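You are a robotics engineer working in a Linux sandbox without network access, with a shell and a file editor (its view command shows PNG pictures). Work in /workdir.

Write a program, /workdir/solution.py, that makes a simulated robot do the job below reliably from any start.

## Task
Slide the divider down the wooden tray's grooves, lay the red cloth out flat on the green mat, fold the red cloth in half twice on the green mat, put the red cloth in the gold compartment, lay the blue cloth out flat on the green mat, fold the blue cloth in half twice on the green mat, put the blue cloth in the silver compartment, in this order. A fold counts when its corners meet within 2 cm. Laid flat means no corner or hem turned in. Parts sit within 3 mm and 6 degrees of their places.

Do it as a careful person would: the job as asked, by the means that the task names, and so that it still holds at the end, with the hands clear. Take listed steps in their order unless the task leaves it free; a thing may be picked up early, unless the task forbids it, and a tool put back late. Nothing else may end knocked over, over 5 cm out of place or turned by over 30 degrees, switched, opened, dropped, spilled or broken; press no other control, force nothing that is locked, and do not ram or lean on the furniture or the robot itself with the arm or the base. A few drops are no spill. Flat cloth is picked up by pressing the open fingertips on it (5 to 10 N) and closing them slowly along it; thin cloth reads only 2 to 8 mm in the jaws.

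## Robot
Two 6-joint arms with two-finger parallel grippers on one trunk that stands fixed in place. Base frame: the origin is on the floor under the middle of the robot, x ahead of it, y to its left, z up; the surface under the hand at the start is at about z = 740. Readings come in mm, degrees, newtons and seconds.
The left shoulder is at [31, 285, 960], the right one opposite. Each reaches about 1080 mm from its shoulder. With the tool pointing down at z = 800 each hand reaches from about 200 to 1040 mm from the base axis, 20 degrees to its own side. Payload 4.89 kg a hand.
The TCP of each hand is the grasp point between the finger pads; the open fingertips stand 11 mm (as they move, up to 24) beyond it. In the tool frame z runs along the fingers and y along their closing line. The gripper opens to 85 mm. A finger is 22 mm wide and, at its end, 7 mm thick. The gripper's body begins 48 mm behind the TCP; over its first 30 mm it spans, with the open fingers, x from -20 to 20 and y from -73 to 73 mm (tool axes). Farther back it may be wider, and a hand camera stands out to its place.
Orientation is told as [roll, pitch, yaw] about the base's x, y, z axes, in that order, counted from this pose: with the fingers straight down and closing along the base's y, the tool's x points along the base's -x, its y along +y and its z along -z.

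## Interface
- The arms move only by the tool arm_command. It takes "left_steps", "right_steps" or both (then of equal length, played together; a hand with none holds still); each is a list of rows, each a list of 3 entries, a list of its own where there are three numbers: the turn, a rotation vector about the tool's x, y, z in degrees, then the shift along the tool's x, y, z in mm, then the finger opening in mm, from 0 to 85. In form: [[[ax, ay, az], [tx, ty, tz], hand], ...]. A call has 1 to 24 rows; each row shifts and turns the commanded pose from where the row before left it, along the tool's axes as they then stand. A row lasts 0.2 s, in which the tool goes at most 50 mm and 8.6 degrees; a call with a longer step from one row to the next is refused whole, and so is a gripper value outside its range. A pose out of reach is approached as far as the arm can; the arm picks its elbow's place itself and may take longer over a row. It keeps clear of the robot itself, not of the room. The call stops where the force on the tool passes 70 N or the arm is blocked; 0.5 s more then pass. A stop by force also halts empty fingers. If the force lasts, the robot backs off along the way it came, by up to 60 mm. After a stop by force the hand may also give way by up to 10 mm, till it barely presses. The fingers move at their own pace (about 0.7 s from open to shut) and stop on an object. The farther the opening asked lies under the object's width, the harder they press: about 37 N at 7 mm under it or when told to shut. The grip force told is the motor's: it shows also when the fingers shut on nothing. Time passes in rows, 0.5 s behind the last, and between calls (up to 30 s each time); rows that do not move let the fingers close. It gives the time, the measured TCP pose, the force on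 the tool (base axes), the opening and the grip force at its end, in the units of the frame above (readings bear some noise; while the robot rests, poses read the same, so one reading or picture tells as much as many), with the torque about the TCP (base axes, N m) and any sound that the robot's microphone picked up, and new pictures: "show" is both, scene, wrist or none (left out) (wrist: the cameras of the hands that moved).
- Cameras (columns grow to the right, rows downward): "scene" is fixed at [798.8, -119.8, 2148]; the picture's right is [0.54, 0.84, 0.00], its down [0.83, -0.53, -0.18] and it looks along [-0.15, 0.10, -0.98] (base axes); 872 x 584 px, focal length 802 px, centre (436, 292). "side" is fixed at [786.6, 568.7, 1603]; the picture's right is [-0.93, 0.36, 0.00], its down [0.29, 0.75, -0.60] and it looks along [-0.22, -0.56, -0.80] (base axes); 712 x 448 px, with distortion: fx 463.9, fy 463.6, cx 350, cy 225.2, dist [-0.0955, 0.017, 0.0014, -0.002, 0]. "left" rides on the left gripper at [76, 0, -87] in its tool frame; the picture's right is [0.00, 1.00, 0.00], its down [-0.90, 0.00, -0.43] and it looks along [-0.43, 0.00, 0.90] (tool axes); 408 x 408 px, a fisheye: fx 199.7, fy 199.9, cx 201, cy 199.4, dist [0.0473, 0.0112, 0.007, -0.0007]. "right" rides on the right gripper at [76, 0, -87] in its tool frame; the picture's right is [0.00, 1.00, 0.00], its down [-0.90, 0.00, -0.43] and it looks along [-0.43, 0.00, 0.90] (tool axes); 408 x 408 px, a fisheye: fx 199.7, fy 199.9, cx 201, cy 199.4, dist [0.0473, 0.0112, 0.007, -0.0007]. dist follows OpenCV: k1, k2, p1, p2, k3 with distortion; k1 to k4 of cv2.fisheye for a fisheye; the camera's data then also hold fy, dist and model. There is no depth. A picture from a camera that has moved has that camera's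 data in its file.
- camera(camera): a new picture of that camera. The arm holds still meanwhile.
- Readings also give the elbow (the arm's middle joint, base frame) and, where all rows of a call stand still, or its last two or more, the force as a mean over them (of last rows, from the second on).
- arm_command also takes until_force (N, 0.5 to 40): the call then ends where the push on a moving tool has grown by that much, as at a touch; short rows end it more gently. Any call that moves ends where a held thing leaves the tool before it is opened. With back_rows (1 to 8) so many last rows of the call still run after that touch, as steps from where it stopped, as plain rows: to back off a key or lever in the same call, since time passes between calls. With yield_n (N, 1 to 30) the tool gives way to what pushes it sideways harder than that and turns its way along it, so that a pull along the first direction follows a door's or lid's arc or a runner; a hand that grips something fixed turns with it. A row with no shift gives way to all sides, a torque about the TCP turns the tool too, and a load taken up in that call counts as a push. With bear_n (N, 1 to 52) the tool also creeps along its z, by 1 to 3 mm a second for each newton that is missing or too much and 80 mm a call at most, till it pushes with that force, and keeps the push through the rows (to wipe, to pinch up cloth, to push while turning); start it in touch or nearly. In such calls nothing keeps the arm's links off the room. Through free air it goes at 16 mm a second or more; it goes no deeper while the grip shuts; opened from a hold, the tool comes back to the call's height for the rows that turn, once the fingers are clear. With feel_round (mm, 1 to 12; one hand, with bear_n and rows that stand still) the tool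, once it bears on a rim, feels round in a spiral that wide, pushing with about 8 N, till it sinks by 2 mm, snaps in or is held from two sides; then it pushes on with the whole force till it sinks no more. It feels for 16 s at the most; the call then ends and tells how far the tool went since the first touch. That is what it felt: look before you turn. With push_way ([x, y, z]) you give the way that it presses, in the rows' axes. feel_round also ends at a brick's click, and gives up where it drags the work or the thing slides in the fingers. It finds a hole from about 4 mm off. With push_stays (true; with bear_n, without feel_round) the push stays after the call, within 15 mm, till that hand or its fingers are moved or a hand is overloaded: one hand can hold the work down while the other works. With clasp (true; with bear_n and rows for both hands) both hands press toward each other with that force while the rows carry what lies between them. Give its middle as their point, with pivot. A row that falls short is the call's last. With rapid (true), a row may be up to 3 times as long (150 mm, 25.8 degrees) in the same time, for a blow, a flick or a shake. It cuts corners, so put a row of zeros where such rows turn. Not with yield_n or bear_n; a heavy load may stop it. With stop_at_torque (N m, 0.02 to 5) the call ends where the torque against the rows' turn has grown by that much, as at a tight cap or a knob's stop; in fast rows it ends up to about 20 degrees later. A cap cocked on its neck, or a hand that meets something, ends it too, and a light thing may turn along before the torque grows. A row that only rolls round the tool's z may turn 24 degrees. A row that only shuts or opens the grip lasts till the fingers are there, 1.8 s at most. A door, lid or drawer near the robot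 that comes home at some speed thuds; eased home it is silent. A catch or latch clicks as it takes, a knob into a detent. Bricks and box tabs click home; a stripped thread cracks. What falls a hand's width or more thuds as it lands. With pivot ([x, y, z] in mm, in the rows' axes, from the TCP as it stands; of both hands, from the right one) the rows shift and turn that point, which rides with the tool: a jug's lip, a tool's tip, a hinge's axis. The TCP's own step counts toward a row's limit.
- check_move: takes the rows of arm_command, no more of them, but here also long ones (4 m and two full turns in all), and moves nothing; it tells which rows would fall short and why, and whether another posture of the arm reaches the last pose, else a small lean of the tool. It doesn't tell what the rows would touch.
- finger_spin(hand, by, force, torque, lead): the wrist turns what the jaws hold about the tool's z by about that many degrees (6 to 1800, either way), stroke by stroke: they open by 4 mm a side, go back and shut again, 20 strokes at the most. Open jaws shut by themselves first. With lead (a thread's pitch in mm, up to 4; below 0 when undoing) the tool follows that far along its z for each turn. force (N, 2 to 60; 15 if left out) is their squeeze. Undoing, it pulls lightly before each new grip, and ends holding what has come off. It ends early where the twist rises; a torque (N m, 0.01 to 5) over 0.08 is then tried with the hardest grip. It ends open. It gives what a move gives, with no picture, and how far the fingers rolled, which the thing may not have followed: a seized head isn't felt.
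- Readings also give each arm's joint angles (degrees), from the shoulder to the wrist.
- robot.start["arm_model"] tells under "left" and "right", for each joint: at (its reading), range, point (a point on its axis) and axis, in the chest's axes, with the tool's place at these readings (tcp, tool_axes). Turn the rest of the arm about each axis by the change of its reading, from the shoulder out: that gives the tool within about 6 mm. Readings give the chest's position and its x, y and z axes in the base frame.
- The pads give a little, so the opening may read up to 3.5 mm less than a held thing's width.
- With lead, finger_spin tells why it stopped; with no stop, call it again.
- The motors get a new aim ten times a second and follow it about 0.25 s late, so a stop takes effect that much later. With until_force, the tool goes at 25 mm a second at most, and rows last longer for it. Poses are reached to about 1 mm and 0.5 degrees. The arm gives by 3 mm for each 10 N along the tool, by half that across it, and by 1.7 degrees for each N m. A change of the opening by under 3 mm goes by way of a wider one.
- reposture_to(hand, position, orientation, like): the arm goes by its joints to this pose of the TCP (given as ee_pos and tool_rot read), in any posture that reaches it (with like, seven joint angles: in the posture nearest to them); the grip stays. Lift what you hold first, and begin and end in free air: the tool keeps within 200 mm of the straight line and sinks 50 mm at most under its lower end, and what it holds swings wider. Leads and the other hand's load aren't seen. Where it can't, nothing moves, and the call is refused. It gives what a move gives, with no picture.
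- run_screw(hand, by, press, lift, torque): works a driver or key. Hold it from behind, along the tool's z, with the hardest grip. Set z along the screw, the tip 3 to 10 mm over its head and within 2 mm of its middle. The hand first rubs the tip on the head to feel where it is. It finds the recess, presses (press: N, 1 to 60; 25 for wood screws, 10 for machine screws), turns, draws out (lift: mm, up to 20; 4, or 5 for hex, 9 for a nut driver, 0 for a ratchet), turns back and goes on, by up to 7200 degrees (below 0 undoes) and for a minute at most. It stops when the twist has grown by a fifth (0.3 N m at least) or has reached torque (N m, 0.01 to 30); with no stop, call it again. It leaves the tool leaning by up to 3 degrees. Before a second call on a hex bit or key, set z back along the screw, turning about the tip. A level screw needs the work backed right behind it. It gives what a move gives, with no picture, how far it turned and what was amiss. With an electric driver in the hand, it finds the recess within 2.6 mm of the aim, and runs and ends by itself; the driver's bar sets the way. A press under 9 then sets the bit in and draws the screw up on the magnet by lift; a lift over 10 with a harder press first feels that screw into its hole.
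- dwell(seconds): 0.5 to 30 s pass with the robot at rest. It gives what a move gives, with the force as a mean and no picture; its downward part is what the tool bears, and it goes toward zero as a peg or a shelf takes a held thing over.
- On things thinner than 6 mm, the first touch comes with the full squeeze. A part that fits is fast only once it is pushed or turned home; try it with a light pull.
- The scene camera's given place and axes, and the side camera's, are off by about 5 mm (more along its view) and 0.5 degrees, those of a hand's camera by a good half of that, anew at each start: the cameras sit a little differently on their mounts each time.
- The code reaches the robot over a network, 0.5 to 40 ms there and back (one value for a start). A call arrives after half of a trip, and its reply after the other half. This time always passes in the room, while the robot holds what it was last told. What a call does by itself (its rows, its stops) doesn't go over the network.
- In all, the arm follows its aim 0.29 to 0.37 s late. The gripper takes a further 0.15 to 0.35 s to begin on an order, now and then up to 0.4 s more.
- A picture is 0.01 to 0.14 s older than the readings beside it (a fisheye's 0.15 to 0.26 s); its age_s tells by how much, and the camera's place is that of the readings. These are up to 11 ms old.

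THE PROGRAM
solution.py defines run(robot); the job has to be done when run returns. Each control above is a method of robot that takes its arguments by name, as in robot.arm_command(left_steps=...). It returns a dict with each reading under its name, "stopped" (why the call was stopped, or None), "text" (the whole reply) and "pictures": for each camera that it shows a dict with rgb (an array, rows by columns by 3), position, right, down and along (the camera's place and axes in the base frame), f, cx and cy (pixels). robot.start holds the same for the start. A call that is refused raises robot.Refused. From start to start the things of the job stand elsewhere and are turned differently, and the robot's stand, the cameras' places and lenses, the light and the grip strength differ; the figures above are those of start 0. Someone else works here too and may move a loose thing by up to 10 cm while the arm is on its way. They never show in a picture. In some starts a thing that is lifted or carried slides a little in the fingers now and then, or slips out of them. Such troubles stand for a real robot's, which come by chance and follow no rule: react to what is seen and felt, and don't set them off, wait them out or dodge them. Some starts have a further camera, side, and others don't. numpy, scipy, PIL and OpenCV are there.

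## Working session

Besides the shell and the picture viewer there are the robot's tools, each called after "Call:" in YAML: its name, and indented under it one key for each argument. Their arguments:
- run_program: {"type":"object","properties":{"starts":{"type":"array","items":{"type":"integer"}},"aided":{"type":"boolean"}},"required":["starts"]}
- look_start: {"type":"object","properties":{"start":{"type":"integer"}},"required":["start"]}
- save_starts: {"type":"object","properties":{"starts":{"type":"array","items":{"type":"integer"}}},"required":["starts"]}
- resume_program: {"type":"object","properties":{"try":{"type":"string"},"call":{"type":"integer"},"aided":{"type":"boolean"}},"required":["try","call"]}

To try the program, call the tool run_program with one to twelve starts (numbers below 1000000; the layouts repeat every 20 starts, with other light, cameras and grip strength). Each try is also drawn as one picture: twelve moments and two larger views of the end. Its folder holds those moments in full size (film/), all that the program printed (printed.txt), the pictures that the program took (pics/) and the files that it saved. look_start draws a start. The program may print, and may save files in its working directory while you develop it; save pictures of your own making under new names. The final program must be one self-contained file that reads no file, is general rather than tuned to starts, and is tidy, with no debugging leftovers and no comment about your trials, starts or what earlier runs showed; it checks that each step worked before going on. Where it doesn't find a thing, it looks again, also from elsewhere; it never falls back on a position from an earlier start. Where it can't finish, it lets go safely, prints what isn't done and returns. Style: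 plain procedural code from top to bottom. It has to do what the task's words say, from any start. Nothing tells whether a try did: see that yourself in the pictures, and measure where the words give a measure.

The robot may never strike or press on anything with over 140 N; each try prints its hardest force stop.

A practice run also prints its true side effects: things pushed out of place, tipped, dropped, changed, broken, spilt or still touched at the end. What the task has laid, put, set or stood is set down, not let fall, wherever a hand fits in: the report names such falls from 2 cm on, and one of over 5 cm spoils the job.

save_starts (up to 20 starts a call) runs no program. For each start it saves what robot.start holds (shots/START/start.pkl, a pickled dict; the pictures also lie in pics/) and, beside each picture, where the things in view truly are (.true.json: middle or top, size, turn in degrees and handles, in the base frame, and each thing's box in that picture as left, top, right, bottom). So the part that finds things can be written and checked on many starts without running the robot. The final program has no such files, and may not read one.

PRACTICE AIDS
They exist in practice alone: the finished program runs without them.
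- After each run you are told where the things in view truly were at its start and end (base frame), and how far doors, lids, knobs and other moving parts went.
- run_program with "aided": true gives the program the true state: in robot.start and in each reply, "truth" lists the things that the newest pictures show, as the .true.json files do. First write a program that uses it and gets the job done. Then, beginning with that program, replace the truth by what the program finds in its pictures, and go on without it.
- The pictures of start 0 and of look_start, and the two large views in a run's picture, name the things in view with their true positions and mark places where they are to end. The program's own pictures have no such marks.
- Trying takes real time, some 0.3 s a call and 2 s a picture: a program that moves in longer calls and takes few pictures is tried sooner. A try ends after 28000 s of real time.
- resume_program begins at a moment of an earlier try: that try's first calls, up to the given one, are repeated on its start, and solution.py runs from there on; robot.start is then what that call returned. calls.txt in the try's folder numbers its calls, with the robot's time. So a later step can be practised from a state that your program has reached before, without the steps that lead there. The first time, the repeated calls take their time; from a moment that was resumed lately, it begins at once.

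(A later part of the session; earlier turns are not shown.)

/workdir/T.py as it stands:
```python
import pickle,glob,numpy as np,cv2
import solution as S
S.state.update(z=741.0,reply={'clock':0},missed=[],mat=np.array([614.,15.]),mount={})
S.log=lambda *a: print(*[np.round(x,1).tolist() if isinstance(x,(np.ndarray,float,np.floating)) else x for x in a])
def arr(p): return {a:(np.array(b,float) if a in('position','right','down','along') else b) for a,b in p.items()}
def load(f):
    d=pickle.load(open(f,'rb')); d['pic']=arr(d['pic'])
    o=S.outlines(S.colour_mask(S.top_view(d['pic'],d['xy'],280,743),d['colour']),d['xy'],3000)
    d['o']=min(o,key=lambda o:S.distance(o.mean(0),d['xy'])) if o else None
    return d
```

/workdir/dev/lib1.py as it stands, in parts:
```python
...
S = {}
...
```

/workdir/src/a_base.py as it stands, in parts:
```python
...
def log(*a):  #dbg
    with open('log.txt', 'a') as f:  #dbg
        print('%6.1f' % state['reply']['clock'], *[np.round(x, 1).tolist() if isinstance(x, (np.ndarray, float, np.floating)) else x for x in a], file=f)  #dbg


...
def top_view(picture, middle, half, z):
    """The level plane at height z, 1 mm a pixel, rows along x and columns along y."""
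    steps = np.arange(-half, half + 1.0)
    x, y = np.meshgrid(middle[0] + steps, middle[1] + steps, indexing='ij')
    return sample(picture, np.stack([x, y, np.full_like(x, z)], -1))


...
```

View /workdir/pics/a.png

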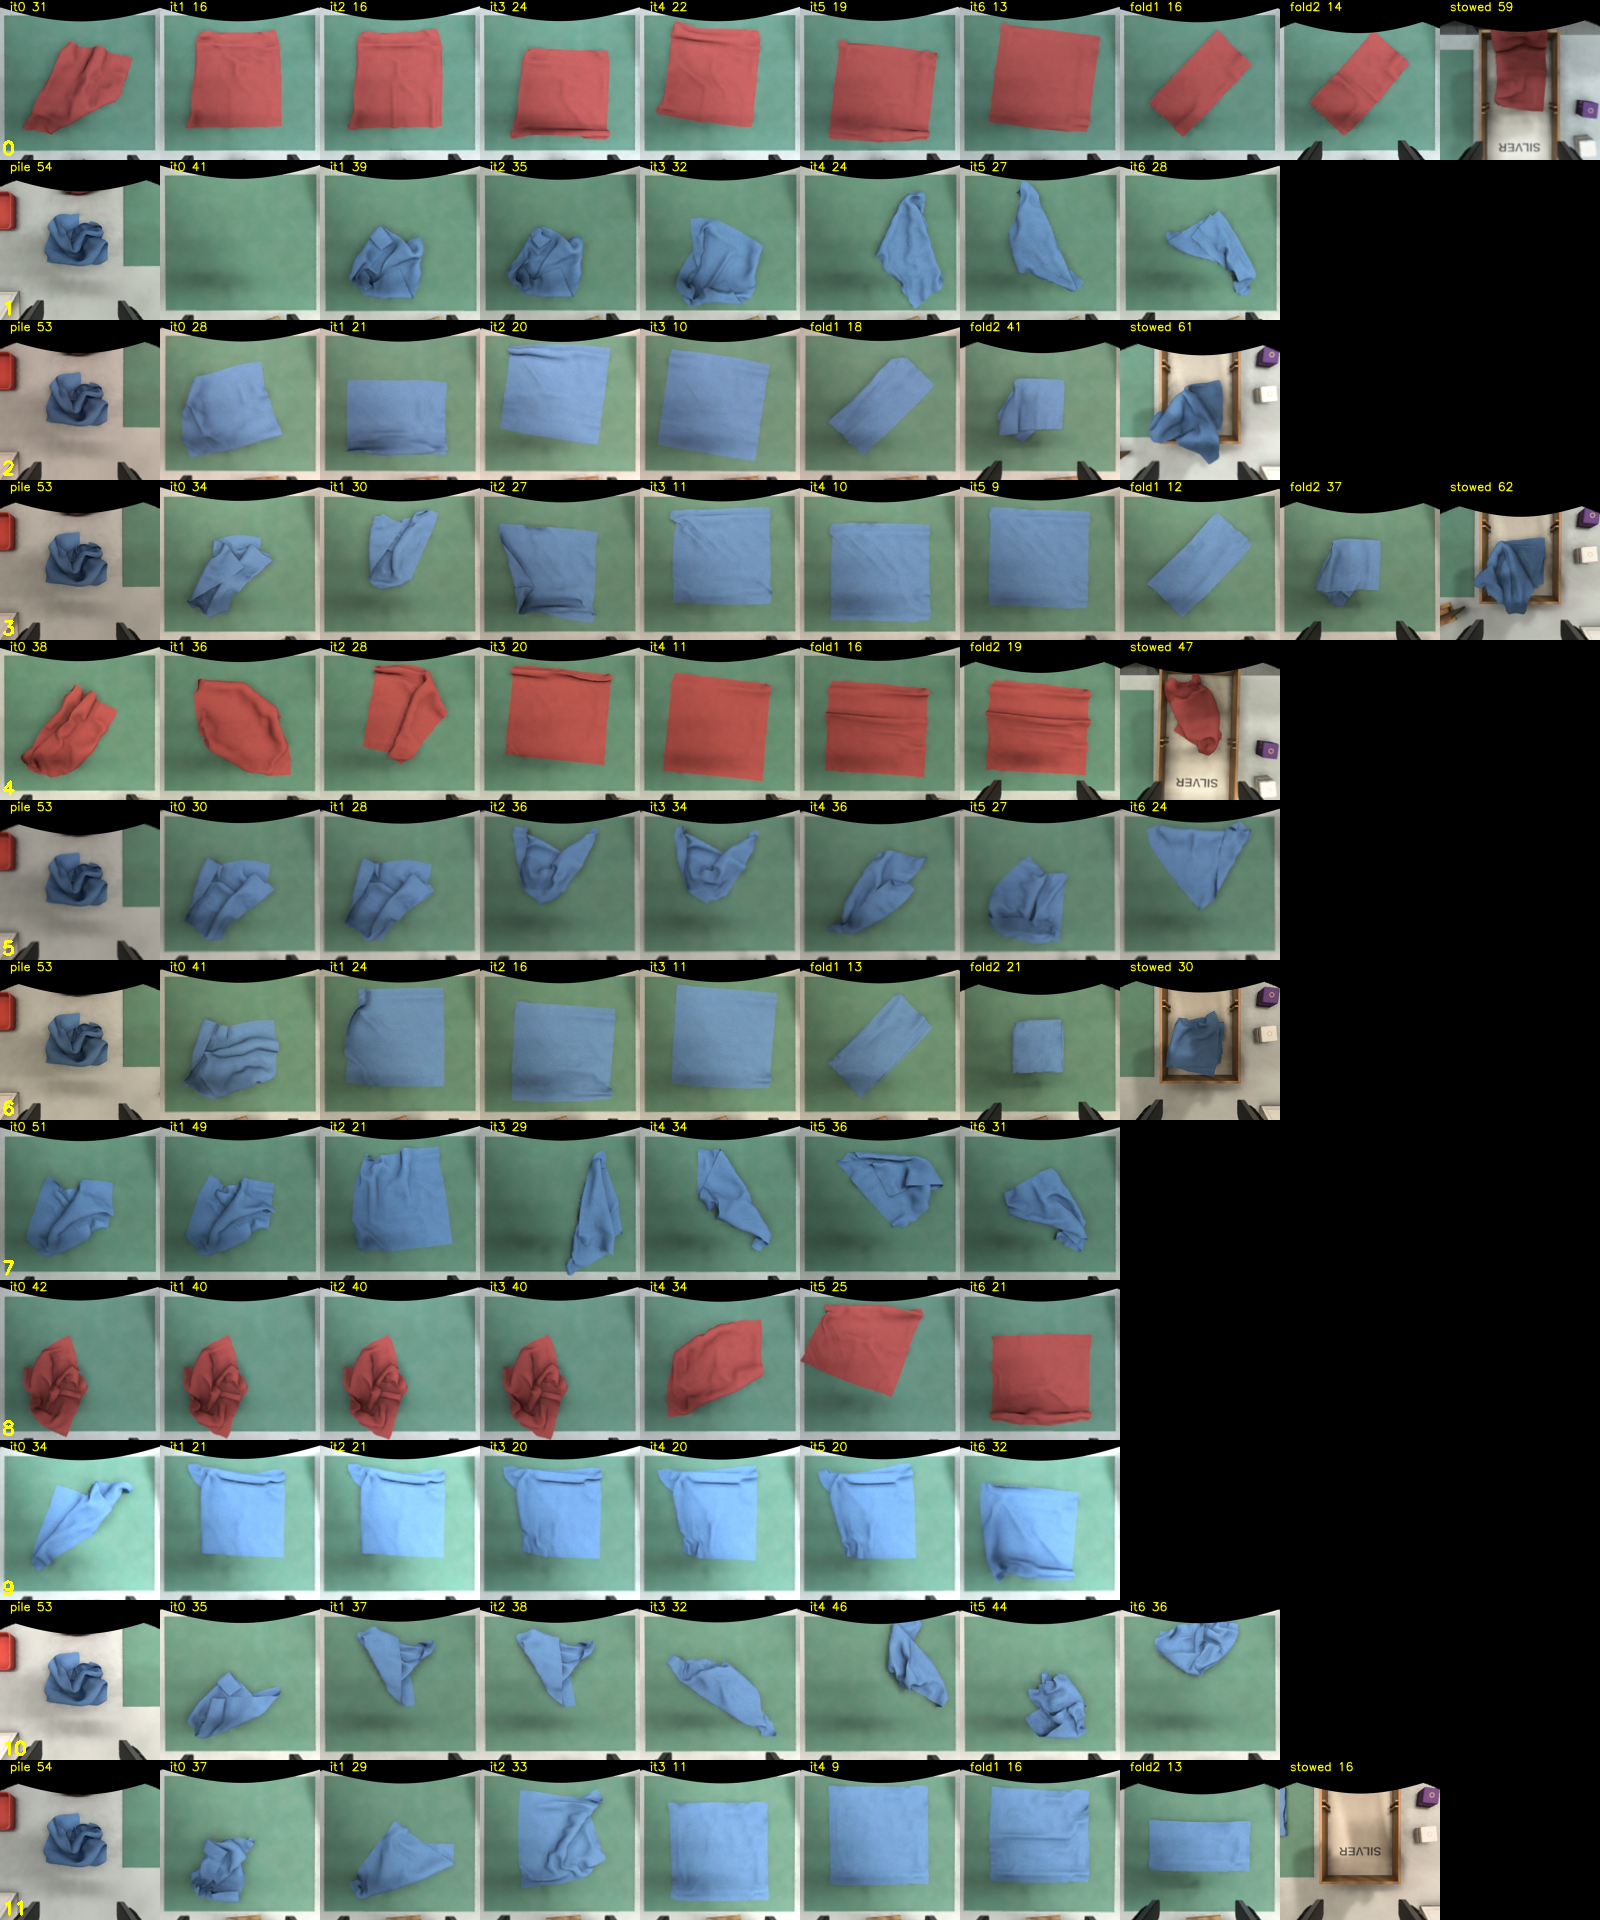

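```bash
cd /workdir && cat > pl.py <<'E'
import glob,re,sys
for f in sorted(glob.glob(f'runs/{sys.argv[1]}/log.txt'),key=lambda d:int(d.split('start')[1].split('/')[0].split('_')[0])):
    out=[]
    for l in open(f):
        if 'MOUNT' in l and len(sys.argv)>2: out.append('M'+l.split(None,3)[3].strip())
        if 'LOOK' in l: out.append('|'+l.split()[3])
        if 'PINCH' in l: out.append(l.split('PINCH')[1].strip().replace(' ',''))
        if 'SMOOTH' in l: out.append('S')
        if 'left the tool' in l: out.append('SLIP')
        elif 'out of reach' in l: out.append('REACH')
        elif 'EXTRA' in l and 'stopped' in l and 'grown' not in l and 'touch' not in l: out.append('STOP:'+l.split('EXTRA')[1][10:70].strip())
        if 'Traceback' in l: out.append('CRASH')
    print(f.split('start')[1].split('/')[0],' '.join(out))
E
python3 pl.py '010_*' m; cut -c1-150 runs/010_start3/log.txt | sed -n 6,16p
```

```text
0 M[2.1, -0.7, -4.6] M[-0.2, -0.6, -1.8] |pile [1.6] |it0 [1.2,1.4] STOP:n row 1 (left hand): the force on the tool changed by as muc |it1 [2.1,0.1] |it2 [2.2,1.9] STOP:n row 1 (left hand): the force on the tool changed by as muc |it3 [1.4,1.5] STOP:n row 1 (left hand): the force on the tool changed by as muc |it4 [1.9,2.2] |it5 S |it6 [2.0,1.5] |fold1 [1.7,0.0] |fold2 [2.9] |stowed
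1 M[-1.3, 3.4, 1.8] M[1.6, -0.0, -4.2] |pile [0.0] |pile [5.2] SLIP |it0 [6.1] |it1 [6.3,5.5] SLIP |it2 [1.7,2.4] STOP:n row 1 (left hand): the force on the tool changed by as muc |it3 [2.5,8.0] SLIP |it4 [1.4] |it5 [5.2] |it6 [6.1]
2 M[-2.7, 0.9, 4.8] M[0.4, 1.5, -1.1] |pile [0.0] |pile [2.9] |it0 [1.5,4.5] STOP:n row 1 (right hand): the force on the tool changed by as mu |it1 [2.0,2.0] |it2 S |it3 [1.7,2.4] |fold1 [1.9,4.3] |fold2 [2.0] |stowed
3 M[-4.1, -1.6, 4.6] M[1.1, 1.4, -1.4] |pile [0.1] |pile [1.8] |it0 [1.6,1.5] |it1 [1.2,1.5] STOP:n row 1 (right hand): the force on the tool changed by as mu |it2 [2.2,1.5] |it3 [1.6,2.0] |it4 S |it5 [1.6,1.6] |fold1 [1.8,1.7] |fold2 [5.6] |stowed
4 M[-0.1, -0.4, -1.1] M[-0.8, 0.4, -2.3] |pile [1.8] |it0 [1.6] |it1 [1.8,1.9] STOP:n row 1 (left hand): the force on the tool changed by as muc |it2 [0.9,2.0] |it3 S |it4 [0.1,7.0] |fold1 [1.5,0.0] |fold2 [2.1] |stowed
5 M[0.5, 2.3, -3.0] M[-2.9, 4.3, 4.2] |pile [0.0] |pile [1.7] |it0 [0.7,7.6] |it1 [1.1,3.3] |it2 [0.0,1.4] |it3 [2.1] |it4 [1.3,2.9] STOP:n row 1 (left hand): the force on the tool changed by as muc |it5 [1.7,1.5] |it6 [1.5,1.5]
6 M[0.2, -0.3, -2.4] M[0.1, 1.1, 3.8] |pile [0.0] |pile [2.0] |it0 [1.8,1.7] |it1 [1.7,1.7] |it2 S |it3 [1.5,1.6] |fold1 [1.7,1.6] |fold2 [5.2] |stowed
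7 M[1.4, 0.8, -0.2] M[1.9, -1.1, -3.5] |pile [2.0] |it0 [2.1,0.0] |it1 [1.9,1.6] |it2 [1.5,1.2] SLIP |it3 [2.1] |it4 [1.8,2.3] STOP:n row 1 (left hand): the force on the tool changed by as muc |it5 [1.7] |it6 [2.1,1.5]
8 M[0.5, 0.1, 0.4] M[2.3, -1.8, 0.8] |pile [2.1] |it0 [0.7,1.6] |it1 [0.0,1.7] |it2 [1.6,0.0] |it3 [1.6] |it4 [6.9,1.4] STOP:n row 1 (left hand): the force on the tool changed by as muc |it5 [1.9,2.1] |it6 S
9 M[-0.9, -3.3, 3.5] M[2.4, 2.4, -3.0] |pile [1.4] |it0 [1.8,1.7] |it1 REACH REACH [0.0,0.0] |it2 [1.7,0.1] |it3 [2.0,0.2] |it4 [1.8,0.0] |it5 [2.1,1.4] STOP:n row 1 (left hand): the force on the tool changed by as muc |it6 [1.9,2.1]
10 M[-4.0, -1.4, 0.6] M[-3.1, -0.8, 0.5] |pile [0.2] |pile [1.7] |it0 [1.6,1.6] |it1 [0.2] |it2 [1.9] |it3 [0.9] SLIP |it4 [1.4] |it5 [1.8,4.8] |it6 [5.4]
11 M[-0.9, -1.6, -1.4] M[-1.6, 3.6, 0.9] |pile [0.0] |pile [2.6] |it0 [2.1] |it1 [1.9,1.3] |it2 [2.1,1.9] |it3 S |it4 [0.2,2.3] |fold1 [1.7,1.9] |fold2 [7.8] SLIP |stowed
   8.3 move 10 real 3 | r e[-1, -1, -4] p[797.8, -291.9, 877.4] r[0, 0, 0] f[-1, 0, 0] o85.2 g0 | l e[-3, -2, 0] p[517.0, 417.6, 999.6] r[0, 0, -45] f
   8.3 LOOK 1 pile area 15462.6 box [150.8, 133.4] mid [718.0, -296.4] top 794.0
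  10.4 move 6 real 2 | r e[0, 0, 1] p[668.7, -311.1, 907.2] r[0, 0, 50] f[0, 0, 1] o31.8 g0 | l e[-3, -2, 0] p[516.9, 417.8, 999.6] r[0, 0, -45] f[-1,
  11.3 move 1 real 1 | r e[-1, 0, 0] p[667.7, -311.1, 876.5] r[0, 0, 50] f[0, 1, 1] o31.8 g0
  12.7 move 4 real 3 | r e[1, -1, 2] p[670.6, -312.2, 774.2] r[0, 0, 50] f[0, 0, 0] o31.8 g0
  13.8 move 2 real 3 | r e[1, -1, -4] p[670.2, -312.2, 768.1] r[0, 0, 50] f[0, 0, -1] o31.8 g0
  16.8 move 7 real 10 | r e[1, 0, -3] p[670.8, -312.1, 765.3] r[0, 0, 50] f[1, 2, 6] o0.1 g33
  16.8 PINCH [0.1]
  18.7 move 2 real 7 | r e[0, 0, 0] p[670.5, -312.0, 764.8] r[0, 0, 50] f[0, 0, 3] o32.1 g0
  19.9 move 3 real 4 | r e[-3, 0, -2] p[667.7, -312.4, 862.8] r[0, 0, 50] f[0, 0, 0] o32.1 g0
  22.2 move 8 real 2 | r e[1, -2, 0] p[799.7, -293.3, 880.7] r[0, 0, 0] f[-1, 0, 0] o85.3 g0 | l e[-3, -2, 0] p[516.9, 418.0, 999.6] r[0, 0, -45] f[0,
```

```bash
cd /workdir && python3 - <<'E'
import cv2,glob,numpy as np
from T import *
rows=[]
for s in (6,2,3):
    d=f'runs/010_start{s}'
    vs=sorted(glob.glob(d+'/v*.pkl'))[-4:]
    ims=[]
    for f in vs:
        v=load(f); im=S.top_view(v['pic'],v['xy'],160,743)[:,:,::-1]
        im=np.clip((im-im.mean((0,1)))*1.6+im.mean((0,1)),0,255).astype(np.uint8)
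        ims.append(cv2.resize(im,(400,400),interpolation=cv2.INTER_CUBIC))
    rows.append(np.hstack(ims))
    cs=[cv2.imread(f) for f in sorted(glob.glob(d+'/c*_*.png'))[2:10]]
    rows.append(np.hstack(cs))
cv2.imwrite('pics/a.png',np.vstack(rows))
E
grep -h -E "FLAWS|LOOK" runs/010_start{6,2,3,0}/log.txt | grep -A1 -E "fold|stow" | cut -c1-140
```

```text
 155.1 LOOK 7 fold1 area 31419.8 box [259.8, 125.8] mid [618.1, 16.3] top 754.0
 155.1 FLAWS width [123.2, 255.3] stray [1.3, 1.0, 1.6, 2.5] blunt [3.0, 3.0, 3.1, 4.8] askew 2.4
 177.3 LOOK 8 fold2 area 16623.9 box [133.5, 130.4] mid [620.4, 9.6] top 762.0
 177.3 FLAWS width [127.4, 131.6] stray [4.1, 2.5, 5.6, 1.5] blunt [3.0, 5.8, 8.2, 3.0] askew 7.0
 211.6 LOOK 9 stowed area 17383.9 box [161.5, 136.6] mid [692.6, 323.8] top 771.0
   8.2 LOOK 1 pile area 15327.2 box [150.6, 132.9] mid [717.0, -294.0] top 794.0
--
 156.5 LOOK 7 fold1 area 31154.0 box [258.4, 126.5] mid [613.9, 19.3] top 759.0
 156.5 FLAWS width [122.2, 255.8] stray [13.4, 1.2, 2.0, 1.1] blunt [13.3, 3.0, 3.2, 3.7] askew 6.3
 184.3 LOOK 8 fold2 area 20424.8 box [169.9, 160.9] mid [630.4, -8.9] top 782.0
 184.3 FLAWS width [145.1, 153.6] stray [2.0, 10.8, 16.4, 1.5] blunt [4.3, 3.1, 28.3, 3.0] askew 73.0
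 214.1 LOOK 9 stowed area 25025.5 box [212.2, 184.6] mid [738.9, 296.0] top 802.0
   8.3 LOOK 1 pile area 15462.6 box [150.8, 133.4] mid [718.0, -296.4] top 794.0
--
 200.2 LOOK 9 fold1 area 31795.5 box [262.6, 128.1] mid [616.3, 16.6] top 753.0
 200.2 FLAWS width [124.1, 256.8] stray [2.8, 2.2, 2.7, 2.8] blunt [3.0, 3.0, 4.9, 7.8] askew 3.7
 229.9 LOOK 10 fold2 area 20374.8 box [175.3, 163.3] mid [637.9, -16.6] top 778.0
 229.9 FLAWS width [151.8, 151.1] stray [2.4, 29.4, 1.6, 2.8] blunt [3.0, 46.0, 3.0, 4.2] askew 82.5
 264.4 LOOK 11 stowed area 23256.6 box [209.9, 154.3] mid [715.6, 320.8] top 803.0
   8.0 LOOK 1 pile area 12719.8 box [141.0, 136.0] mid [540.0, -292.5] top 800.0
--
 203.8 LOOK 9 fold1 area 31873.0 box [259.4, 127.1] mid [613.9, 16.2] top 757.0
 203.8 FLAWS width [125.2, 254.8] stray [3.6, 2.3, 2.1, 1.2] blunt [3.0, 4.7, 3.0, 3.3] askew 4.5
 220.2 LOOK 10 fold2 area 31170.6 box [251.4, 130.2] mid [614.1, 14.4] top 755.0
 220.2 FLAWS width [125.7, 248.6] stray [2.2, 1.3, 4.6, 1.1] blunt [3.0, 3.0, 6.6, 5.2] askew 2.8
 255.2 LOOK 11 stowed area 25696.9 box [209.8, 149.5] mid [491.9, 327.9] top 800.0
```

View /workdir/pics/a.png

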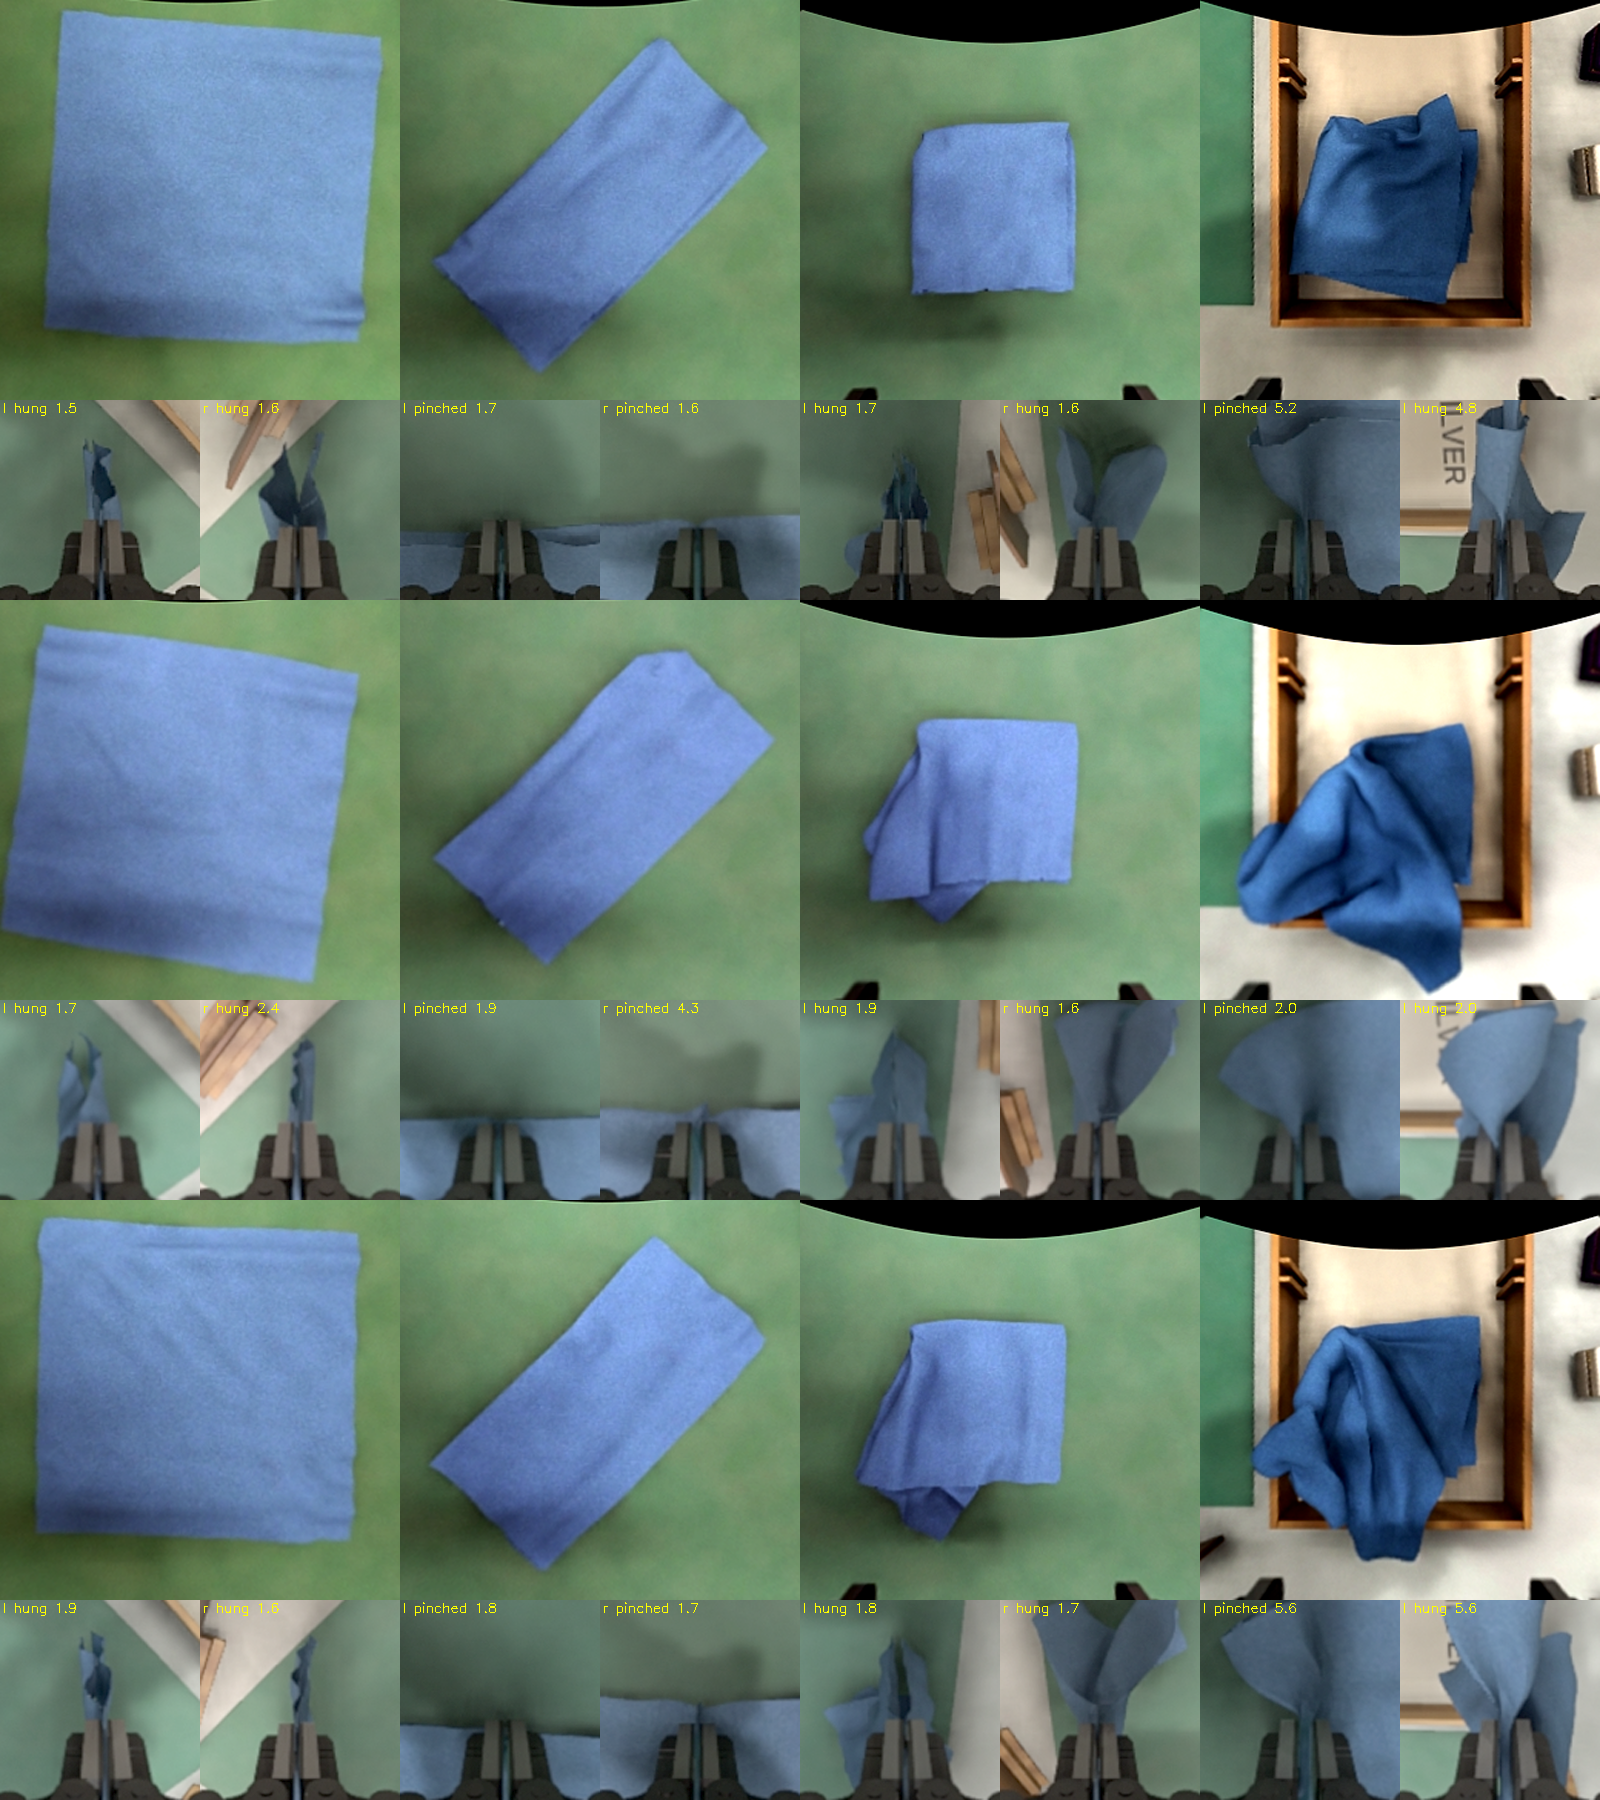

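```bash
cd /workdir && python3 - <<'E'
import glob,re,numpy as np
rows=[]
for f in sorted(glob.glob('runs/010_*/log.txt')):
    L=open(f).read().splitlines()
    for i,l in enumerate(L):
        if 'PINCH' in l:
            res=eval(l.split('PINCH')[1])
            j=i-1
            while ' move 2 ' in L[j]: j-=1
            b=L[j-1]
            P=re.findall(r'p\[[^\]]*, ([\d.]+)\] r\[[^\]]*\] f\[[^\]]*, (-?\d+)\]',b)
            Q=re.findall(r'p\[[^\]]*, ([\d.]+)\] r\[[^\]]*\] f\[[^\]]*, (-?\d+)\]',L[j])
            for r,p,q in zip(res,P,Q): rows.append((r,float(p[0]),int(p[1]),float(q[0])))
a=np.array(rows)
for name,m in (('empty',a[:,0]<0.85),('thin',(a[:,0]>=.85)&(a[:,0]<1.35)),('ok',(a[:,0]>=1.35))):
    print(name,m.sum(),'force at start of closing: mean %.1f, share<2: %.2f'%(a[m,2].mean(),(a[m,2]<2).mean()),'z drop during closing %.1f'%(a[m,1]-a[m,3]).mean())
print(a[a[:,0]<.85].tolist())
print(np.percentile(a[a[:,0]>1.3,3],[5,25,50,75,95]))
E
grep -n -B3 "out of reach" runs/010_start9/log.txt | cut -c1-330 | head -8
```

```text
empty 24 force at start of closing: mean 1.8, share<2: 0.58 z drop during closing 4.0
thin 8 force at start of closing: mean 4.8, share<2: 0.12 z drop during closing -0.4
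ok 122 force at start of closing: mean 3.8, share<2: 0.19 z drop during closing -0.4
[[0.1, 766.4, 4.0, 766.9], [0.0, 767.8, 6.0, 767.9], [0.0, 766.3, 0.0, 765.1], [0.2, 765.8, 0.0, 764.9], [0.2, 766.5, 4.0, 767.0], [0.0, 767.2, 0.0, 765.0], [0.2, 766.3, 5.0, 766.8], [0.0, 768.3, 0.0, 765.2], [0.1, 768.1, -1.0, 765.3], [0.1, 766.2, 7.0, 766.6], [0.0, 768.1, 8.0, 768.2], [0.0, 767.3, 0.0, 765.3], [0.7, 768.2, 0.0, 766.8], [0.0, 766.7, 3.0, 767.0], [0.0, 767.5, 0.0, 765.1], [0.0, 766.3, 4.0, 766.6], [0.7, 767.8, 0.0, 766.6], [0.0, 767.6, -1.0, 766.8], [0.0, 767.1, 1.0, 766.5], [0.0, 877.3, -1.0, 834.8], [0.0, 839.5, 0.0, 801.9], [0.1, 768.5, 0.0, 767.0], [0.2, 766.8, 2.0, 767.1], [0.0, 766.9, 3.0, 767.0]]
[766.305 766.7   767.    767.5   768.4  ]
37-  66.6 LOOK 3 it1 area 48114.2 box [251.2, 233.8] mid [579.7, 4.5] top 762.0
38-  66.6 FLAWS width [220.2, 219.4] stray [9.9, 14.2, 1.6, 2.8] blunt [3.0, 6.5, 3.0, 3.0] askew 36.5
39-  66.6 HEM (array([474.45353711, 126.80999608]), array([698.99982743, 126.99989988]), array([ 8.45721946e-04, -9.99999642e-01]), True)
40:  70.8 move 17 real 4 | l e[-17, 34, 11] p[667.8, 138.7, 887.4] r[0, 0, -166] f[0, -1, 1] o28.5 g0 | r e[11, -5, 3] p[499.7, 99.8, 878.6] r[0, 0, 0] f[1, 0, 0] o28.1 g0 EXTRA left hand out of reach, approached as far as the arm can: row 16 (row 16: the arm would meet the other arm; short by 18.0 mm and 6.0 degrees)
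41:  71.7 move 4 real 1 | l e[-16, 32, 111] p[668.9, 137.1, 883.0] r[0, 0, -166] f[0, 0, 0] o28.5 g0 | r e[6, -3, 73] p[494.8, 102.0, 845.3] r[0, 0, 0] f[0, 0, 0] o28.1 g0 EXTRA left hand out of reach, approached as far as the arm can: row 1 (row 1: the arm would meet the other arm; short by 37.0 mm and 6.0 degrees)
```

```bash
cd /workdir; ls; ls src dev runs | head -100; cat src/a_base.py
```

```text
T.py
__pycache__
build.sh
dev
mock.py
mont.py
pics
pl.py
runs
shots
solution.py
src
start0
summ.py
vm.py
dev:
cloth1.py
e1.py
e2.py
e3.py
e4.py
e5.py
e6.py
e7.py
ik.py
lib0.py
lib1.py
t1.py
t2.py

runs:
002_start0
003_start0
003_start1
003_start2
003_start3
004_start0
004_start2
004_start4
005_start0
005_start1
005_start2
005_start3
005_start4
005_start5
005_start6
005_start7
006_start4
007_start4
008_start0
008_start1
008_start2
008_start3
008_start4
008_start5
008_start6
008_start7
008_start8
009_start0
009_start1
009_start10
009_start11
009_start2
009_start3
009_start4
009_start5
009_start6
009_start7
009_start8
009_start9
010_start0
010_start1
010_start10
010_start11
010_start2
010_start3
010_start4
010_start5
010_start6
010_start7
010_start8
010_start9

src:
a_base.py
b_cloth.py
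dbg.py
e9.py
import re

import cv2
import numpy as np
from scipy.ndimage import gaussian_filter1d, map_coordinates
from scipy.spatial.transform import Rotation
import time, pickle, traceback  #dbg

HANDS = ('left', 'right')
SIDE = {'left': 1, 'right': -1}
FINGERS_DOWN = np.diag([-1.0, 1.0, -1.0])
TIP = 25.0                      # fingertips beyond the TCP, fingers nearly shut
HALF_FINGER = 11.0
CAMERA_PLACE = np.array([76.0, 0.0, -87.0])
CAMERA_TILT = 25.5

state = {}


def log(*a):  #dbg
    with open('log.txt', 'a') as f:  #dbg
        print('%6.1f' % state['reply']['clock'], *[np.round(x, 1).tolist() if isinstance(x, (np.ndarray, float, np.floating)) else x for x in a], file=f)  #dbg


# ---------------------------------------------------------------- geometry

def unit(v):
    return np.asarray(v, float) / np.linalg.norm(v)


def across(v):
    return np.array([-v[1], v[0]])


def at(xy, z):
    return np.array([xy[0], xy[1], z], float)


def heading(degrees):
    return np.array([np.cos(np.radians(degrees)), np.sin(np.radians(degrees))])


def angle_of(v):
    return np.degrees(np.arctan2(v[1], v[0]))


def wrap(degrees, period=360.0, middle=0.0):
    return (degrees - middle + period / 2) % period - period / 2 + middle


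def distance(a, b):
    return float(np.linalg.norm(np.asarray(a) - np.asarray(b)))


def tilted(axis, degrees):
    """Turn about a level axis."""
    return Rotation.from_rotvec(np.radians(degrees) * at(axis, 0)).as_matrix()


def yawed(degrees):
    return Rotation.from_euler('z', degrees, degrees=True).as_matrix()


def turned(v, degrees):
    return yawed(degrees)[:2, :2] @ v


def down(yaw):
    """Tool axes with the fingers pointing down."""
    return yawed(yaw) @ FINGERS_DOWN


def fit_line(points):
    """A point, the direction and the largest deviation of the best line."""
    middle = points.mean(0)
    way = np.linalg.svd(points - middle, full_matrices=False)[2][0]
    if way @ (points[-1] - points[0]) < 0:
        way = -way
    return middle, way, np.abs((points - middle) @ across(way)).max()


def crossing(a, b):
    return a[0] + np.linalg.solve(np.c_[a[1], -b[1]], b[0] - a[0])[0] * a[1]


def area(outline):
    x, y = outline.T
    return 0.5 * np.sum(x * np.roll(y, -1) - y * np.roll(x, -1))


def bounding_box(points):
    """Middle, direction of the long sides, length and width."""
    middle, (a, b), turn = cv2.minAreaRect(points.astype(np.float32))
    return np.array(middle), heading(turn if a >= b else turn + 90), max(a, b), min(a, b)


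# ---------------------------------------------------------------- moving

def measured(hand):
    reply = state['reply']
    turn = Rotation.from_euler('xyz', reply[hand + '_tool_rot'], degrees=True).as_matrix()
    return np.array(reply[hand + '_ee_pos'], float), turn @ FINGERS_DOWN


def place_of(hand):
    return state['aim'][hand][0]


def axes_of(hand):
    return state['aim'][hand][1]


def opening_of(hand):
    return state['reply'][hand + '_opening']


def fill_in(hand, way):
    """A waypoint is (place, axes, opening); None keeps the value before it."""
    last = (*state['aim'][hand], state['grip'][hand])
    full = [last]
    for point in way:
        last = tuple(old if new is None else new for old, new in zip(last, point))
        full.append(last)
    return full


def rows_needed(a, b, step):
    turn = np.degrees(Rotation.from_matrix(a[1].T @ b[1]).magnitude())
    return max(1, int(np.ceil(max(distance(a[0], b[0]) / step, turn / 8.4))))


def rows_between(a, b, count):
    axes = a[1]
    turn = Rotation.from_matrix(axes.T @ b[1]).as_rotvec() / count
    shift = (np.asarray(b[0], float) - a[0]) / count
    rows = []
    for _ in range(count):
        rows.append([np.degrees(turn).tolist(), (axes.T @ shift).tolist(), float(b[2])])
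        axes = axes @ Rotation.from_rotvec(turn).as_matrix()
    return rows


def move(ways, step=48.0, rest=0, **options):
    """Takes the hands together through their waypoints and returns why it stopped, or None."""
    full = {h: fill_in(h, list(way) + [(None, None, None)] * rest) for h, way in ways.items()}
    rows, legs = {h: [] for h in ways}, []
    for leg in range(len(next(iter(full.values()))) - 1):
        count = max(rows_needed(way[leg], way[leg + 1], step) for way in full.values())
        legs += [leg] * count
        for h, way in full.items():
            rows[h] += rows_between(way[leg], way[leg + 1], count)
    t0 = time.time()  #dbg
    for first in range(0, len(legs), 24):
        reply = state['reply'] = state['robot'].arm_command(
            **{h + '_steps': r[first:first + 24] for h, r in rows.items()}, **options)
        if reply['stopped']:
            break
    if reply.get('truth'): state['truth'] = reply['truth']  #dbg
    extra = [l for l in reply['text'].splitlines() if not l.startswith(('left_', 'right_', 'chest', 'clock', 'left joints', 'right joints'))]  #dbg
    log('move', len(legs), 'real %.0f' % (time.time() - t0), *['| %s e%s p%s r%s f%s o%s g%s' % (h[0], np.round(measured(h)[0] - full[h][-1][0]).astype(int).tolist(), np.round(reply[h + '_ee_pos'], 1).tolist(), np.round(reply[h + '_tool_rot']).astype(int).tolist(), np.round(reply[h + '_wrist_force']).astype(int).tolist(), reply[h + '_opening'], round(reply[h + '_gripper_force'])) for h in ways], *(['EXTRA'] + extra if extra else []))  #dbg
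    row = re.search(r'stopped in row (\d+)', reply['text'])
    leg = legs[min(first + int(row.group(1)), len(legs)) - 1] if row else legs[-1]
    for h, way in full.items():
        place, axes, state['grip'][h] = way[leg + 1]
        if reply['stopped'] or 'out of reach' in reply['text']:
            place, axes = measured(h)
        elif 'bear_n' in options:
            place = measured(h)[0]
        state['aim'][h] = (np.asarray(place, float), axes)
    if reply['stopped'] and 'left the tool' in reply['text']:
        move({h: way[leg + 1:] for h, way in full.items()}, step, **options)
        return 'slipped'
    return reply['stopped']


def parked(hand):
    return [520.0, 420.0 * SIDE[hand], 1000.0], down(-45 * SIDE[hand]), None


def other(hand):
    return 'right' if hand == 'left' else 'left'


# ---------------------------------------------------------------- pictures

def project(picture, points):
    d = np.asarray(points, float) - picture['position']
    x, y, z = d @ picture['right'], d @ picture['down'], d @ picture['along']
    if picture.get('model') == 'fisheye':
        r = np.maximum(np.hypot(x, y), 1e-9)
        t = np.arctan2(r, z)
        k = picture['dist']
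        scale = t * (1 + k[0] * t**2 + k[1] * t**4 + k[2] * t**6 + k[3] * t**8) / r
    else:
        scale = 1 / z
    u = picture['cx'] + picture['f'] * x * scale
    v = picture['cy'] + picture.get('fy', picture['f']) * y * scale
    return np.stack([u, v], -1)


def sample(picture, points):
    """The picture's colours at a grid of points in the base frame."""
    uv = project(picture, points).astype(np.float32)
    return cv2.remap(picture['rgb'], uv[..., 0], uv[..., 1], cv2.INTER_CUBIC).astype(np.float32)


def top_view(picture, middle, half, z):
    """The level plane at height z, 1 mm a pixel, rows along x and columns along y."""
    steps = np.arange(-half, half + 1.0)
    x, y = np.meshgrid(middle[0] + steps, middle[1] + steps, indexing='ij')
    return sample(picture, np.stack([x, y, np.full_like(x, z)], -1))


def tool_frame(picture):
    sin, cos = np.sin(np.radians(CAMERA_TILT)), np.cos(np.radians(CAMERA_TILT))
    x = -cos * picture['down'] - sin * picture['along']
    z = -sin * picture['down'] + cos * picture['along']
    axes = np.column_stack([x, picture['right'], z])
    return picture['position'] - axes @ CAMERA_PLACE, axes


def snap(camera):
    reply = state['robot'].camera(camera=camera)
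    if reply.get('truth'): state['truth'] = reply['truth']  #dbg
    picture = dict(reply['pictures'][camera])
    for key in ('position', 'right', 'down', 'along'):
        picture[key] = np.array(picture[key], float)
    if camera in state['mount']:
        picture['position'] += tool_frame(picture)[1] @ state['mount'][camera]
    return picture


def mount_error(picture):
    """How far a hand camera sits off its given place, judged by where it sees the open fingertips."""
    place, axes = tool_frame(picture)
    steps = np.arange(-12, 12.1, 0.2)
    normals, offsets = [], []
    for sign in (1, -1):
        tip = np.array([9.1, sign * 46.0, 9.6])
        y, z = np.meshgrid(tip[1] + steps, tip[2] + steps)
        grey = sample(picture, place + np.stack([np.full_like(y, tip[0]), y, z], -1) @ axes.T)[..., 1]
        finger, ground = np.percentile(grey[:30], 15), np.median(grey[-10:])
        dark = grey < 0.4 * finger + 0.6 * ground
        wide = np.nonzero(dark.sum(1) > 17)[0]
        if ground < finger + 25 or not len(wide) or not 20 < wide.max() < len(steps) - 12:
            return None
        seen = tip + [0, steps[dark[wide.max() - 8]].mean(), steps[wide.max()]]
        ray = unit(seen - CAMERA_PLACE)
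        normals.append(np.eye(3) - np.outer(ray, ray))
        offsets.append(normals[-1] @ (tip - CAMERA_PLACE))
    error = np.linalg.lstsq(np.vstack(normals), np.concatenate(offsets), rcond=None)[0]
    return error if np.linalg.norm(error) < 10 else None


def calibrate(hand):
    """Holds the open fingers over the plain mat to find the hand camera's true place."""
    for yaw in (-45, -90, 0):
        move({hand: [(at(state['mat'], state['z'] + 110), down(yaw * SIDE[hand]), 85)],
              other(hand): [parked(other(hand))]}, rest=2)
        picture = snap(hand)
        pickle.dump(picture, open('cal_%s.pkl' % hand, 'wb'))  #dbg
        error = mount_error(picture)
        log('MOUNT', hand, error)  #dbg
        if error is not None:
            state['mount'][hand] = error
            return


def begin(robot):
    state.update(robot=robot, reply=robot.start, mount={}, missed=[])
    state['aim'] = {h: measured(h) for h in HANDS}
    state['grip'] = {h: 85.0 for h in HANDS}
    state['truth'] = robot.start.get('truth') or []  #dbg
```

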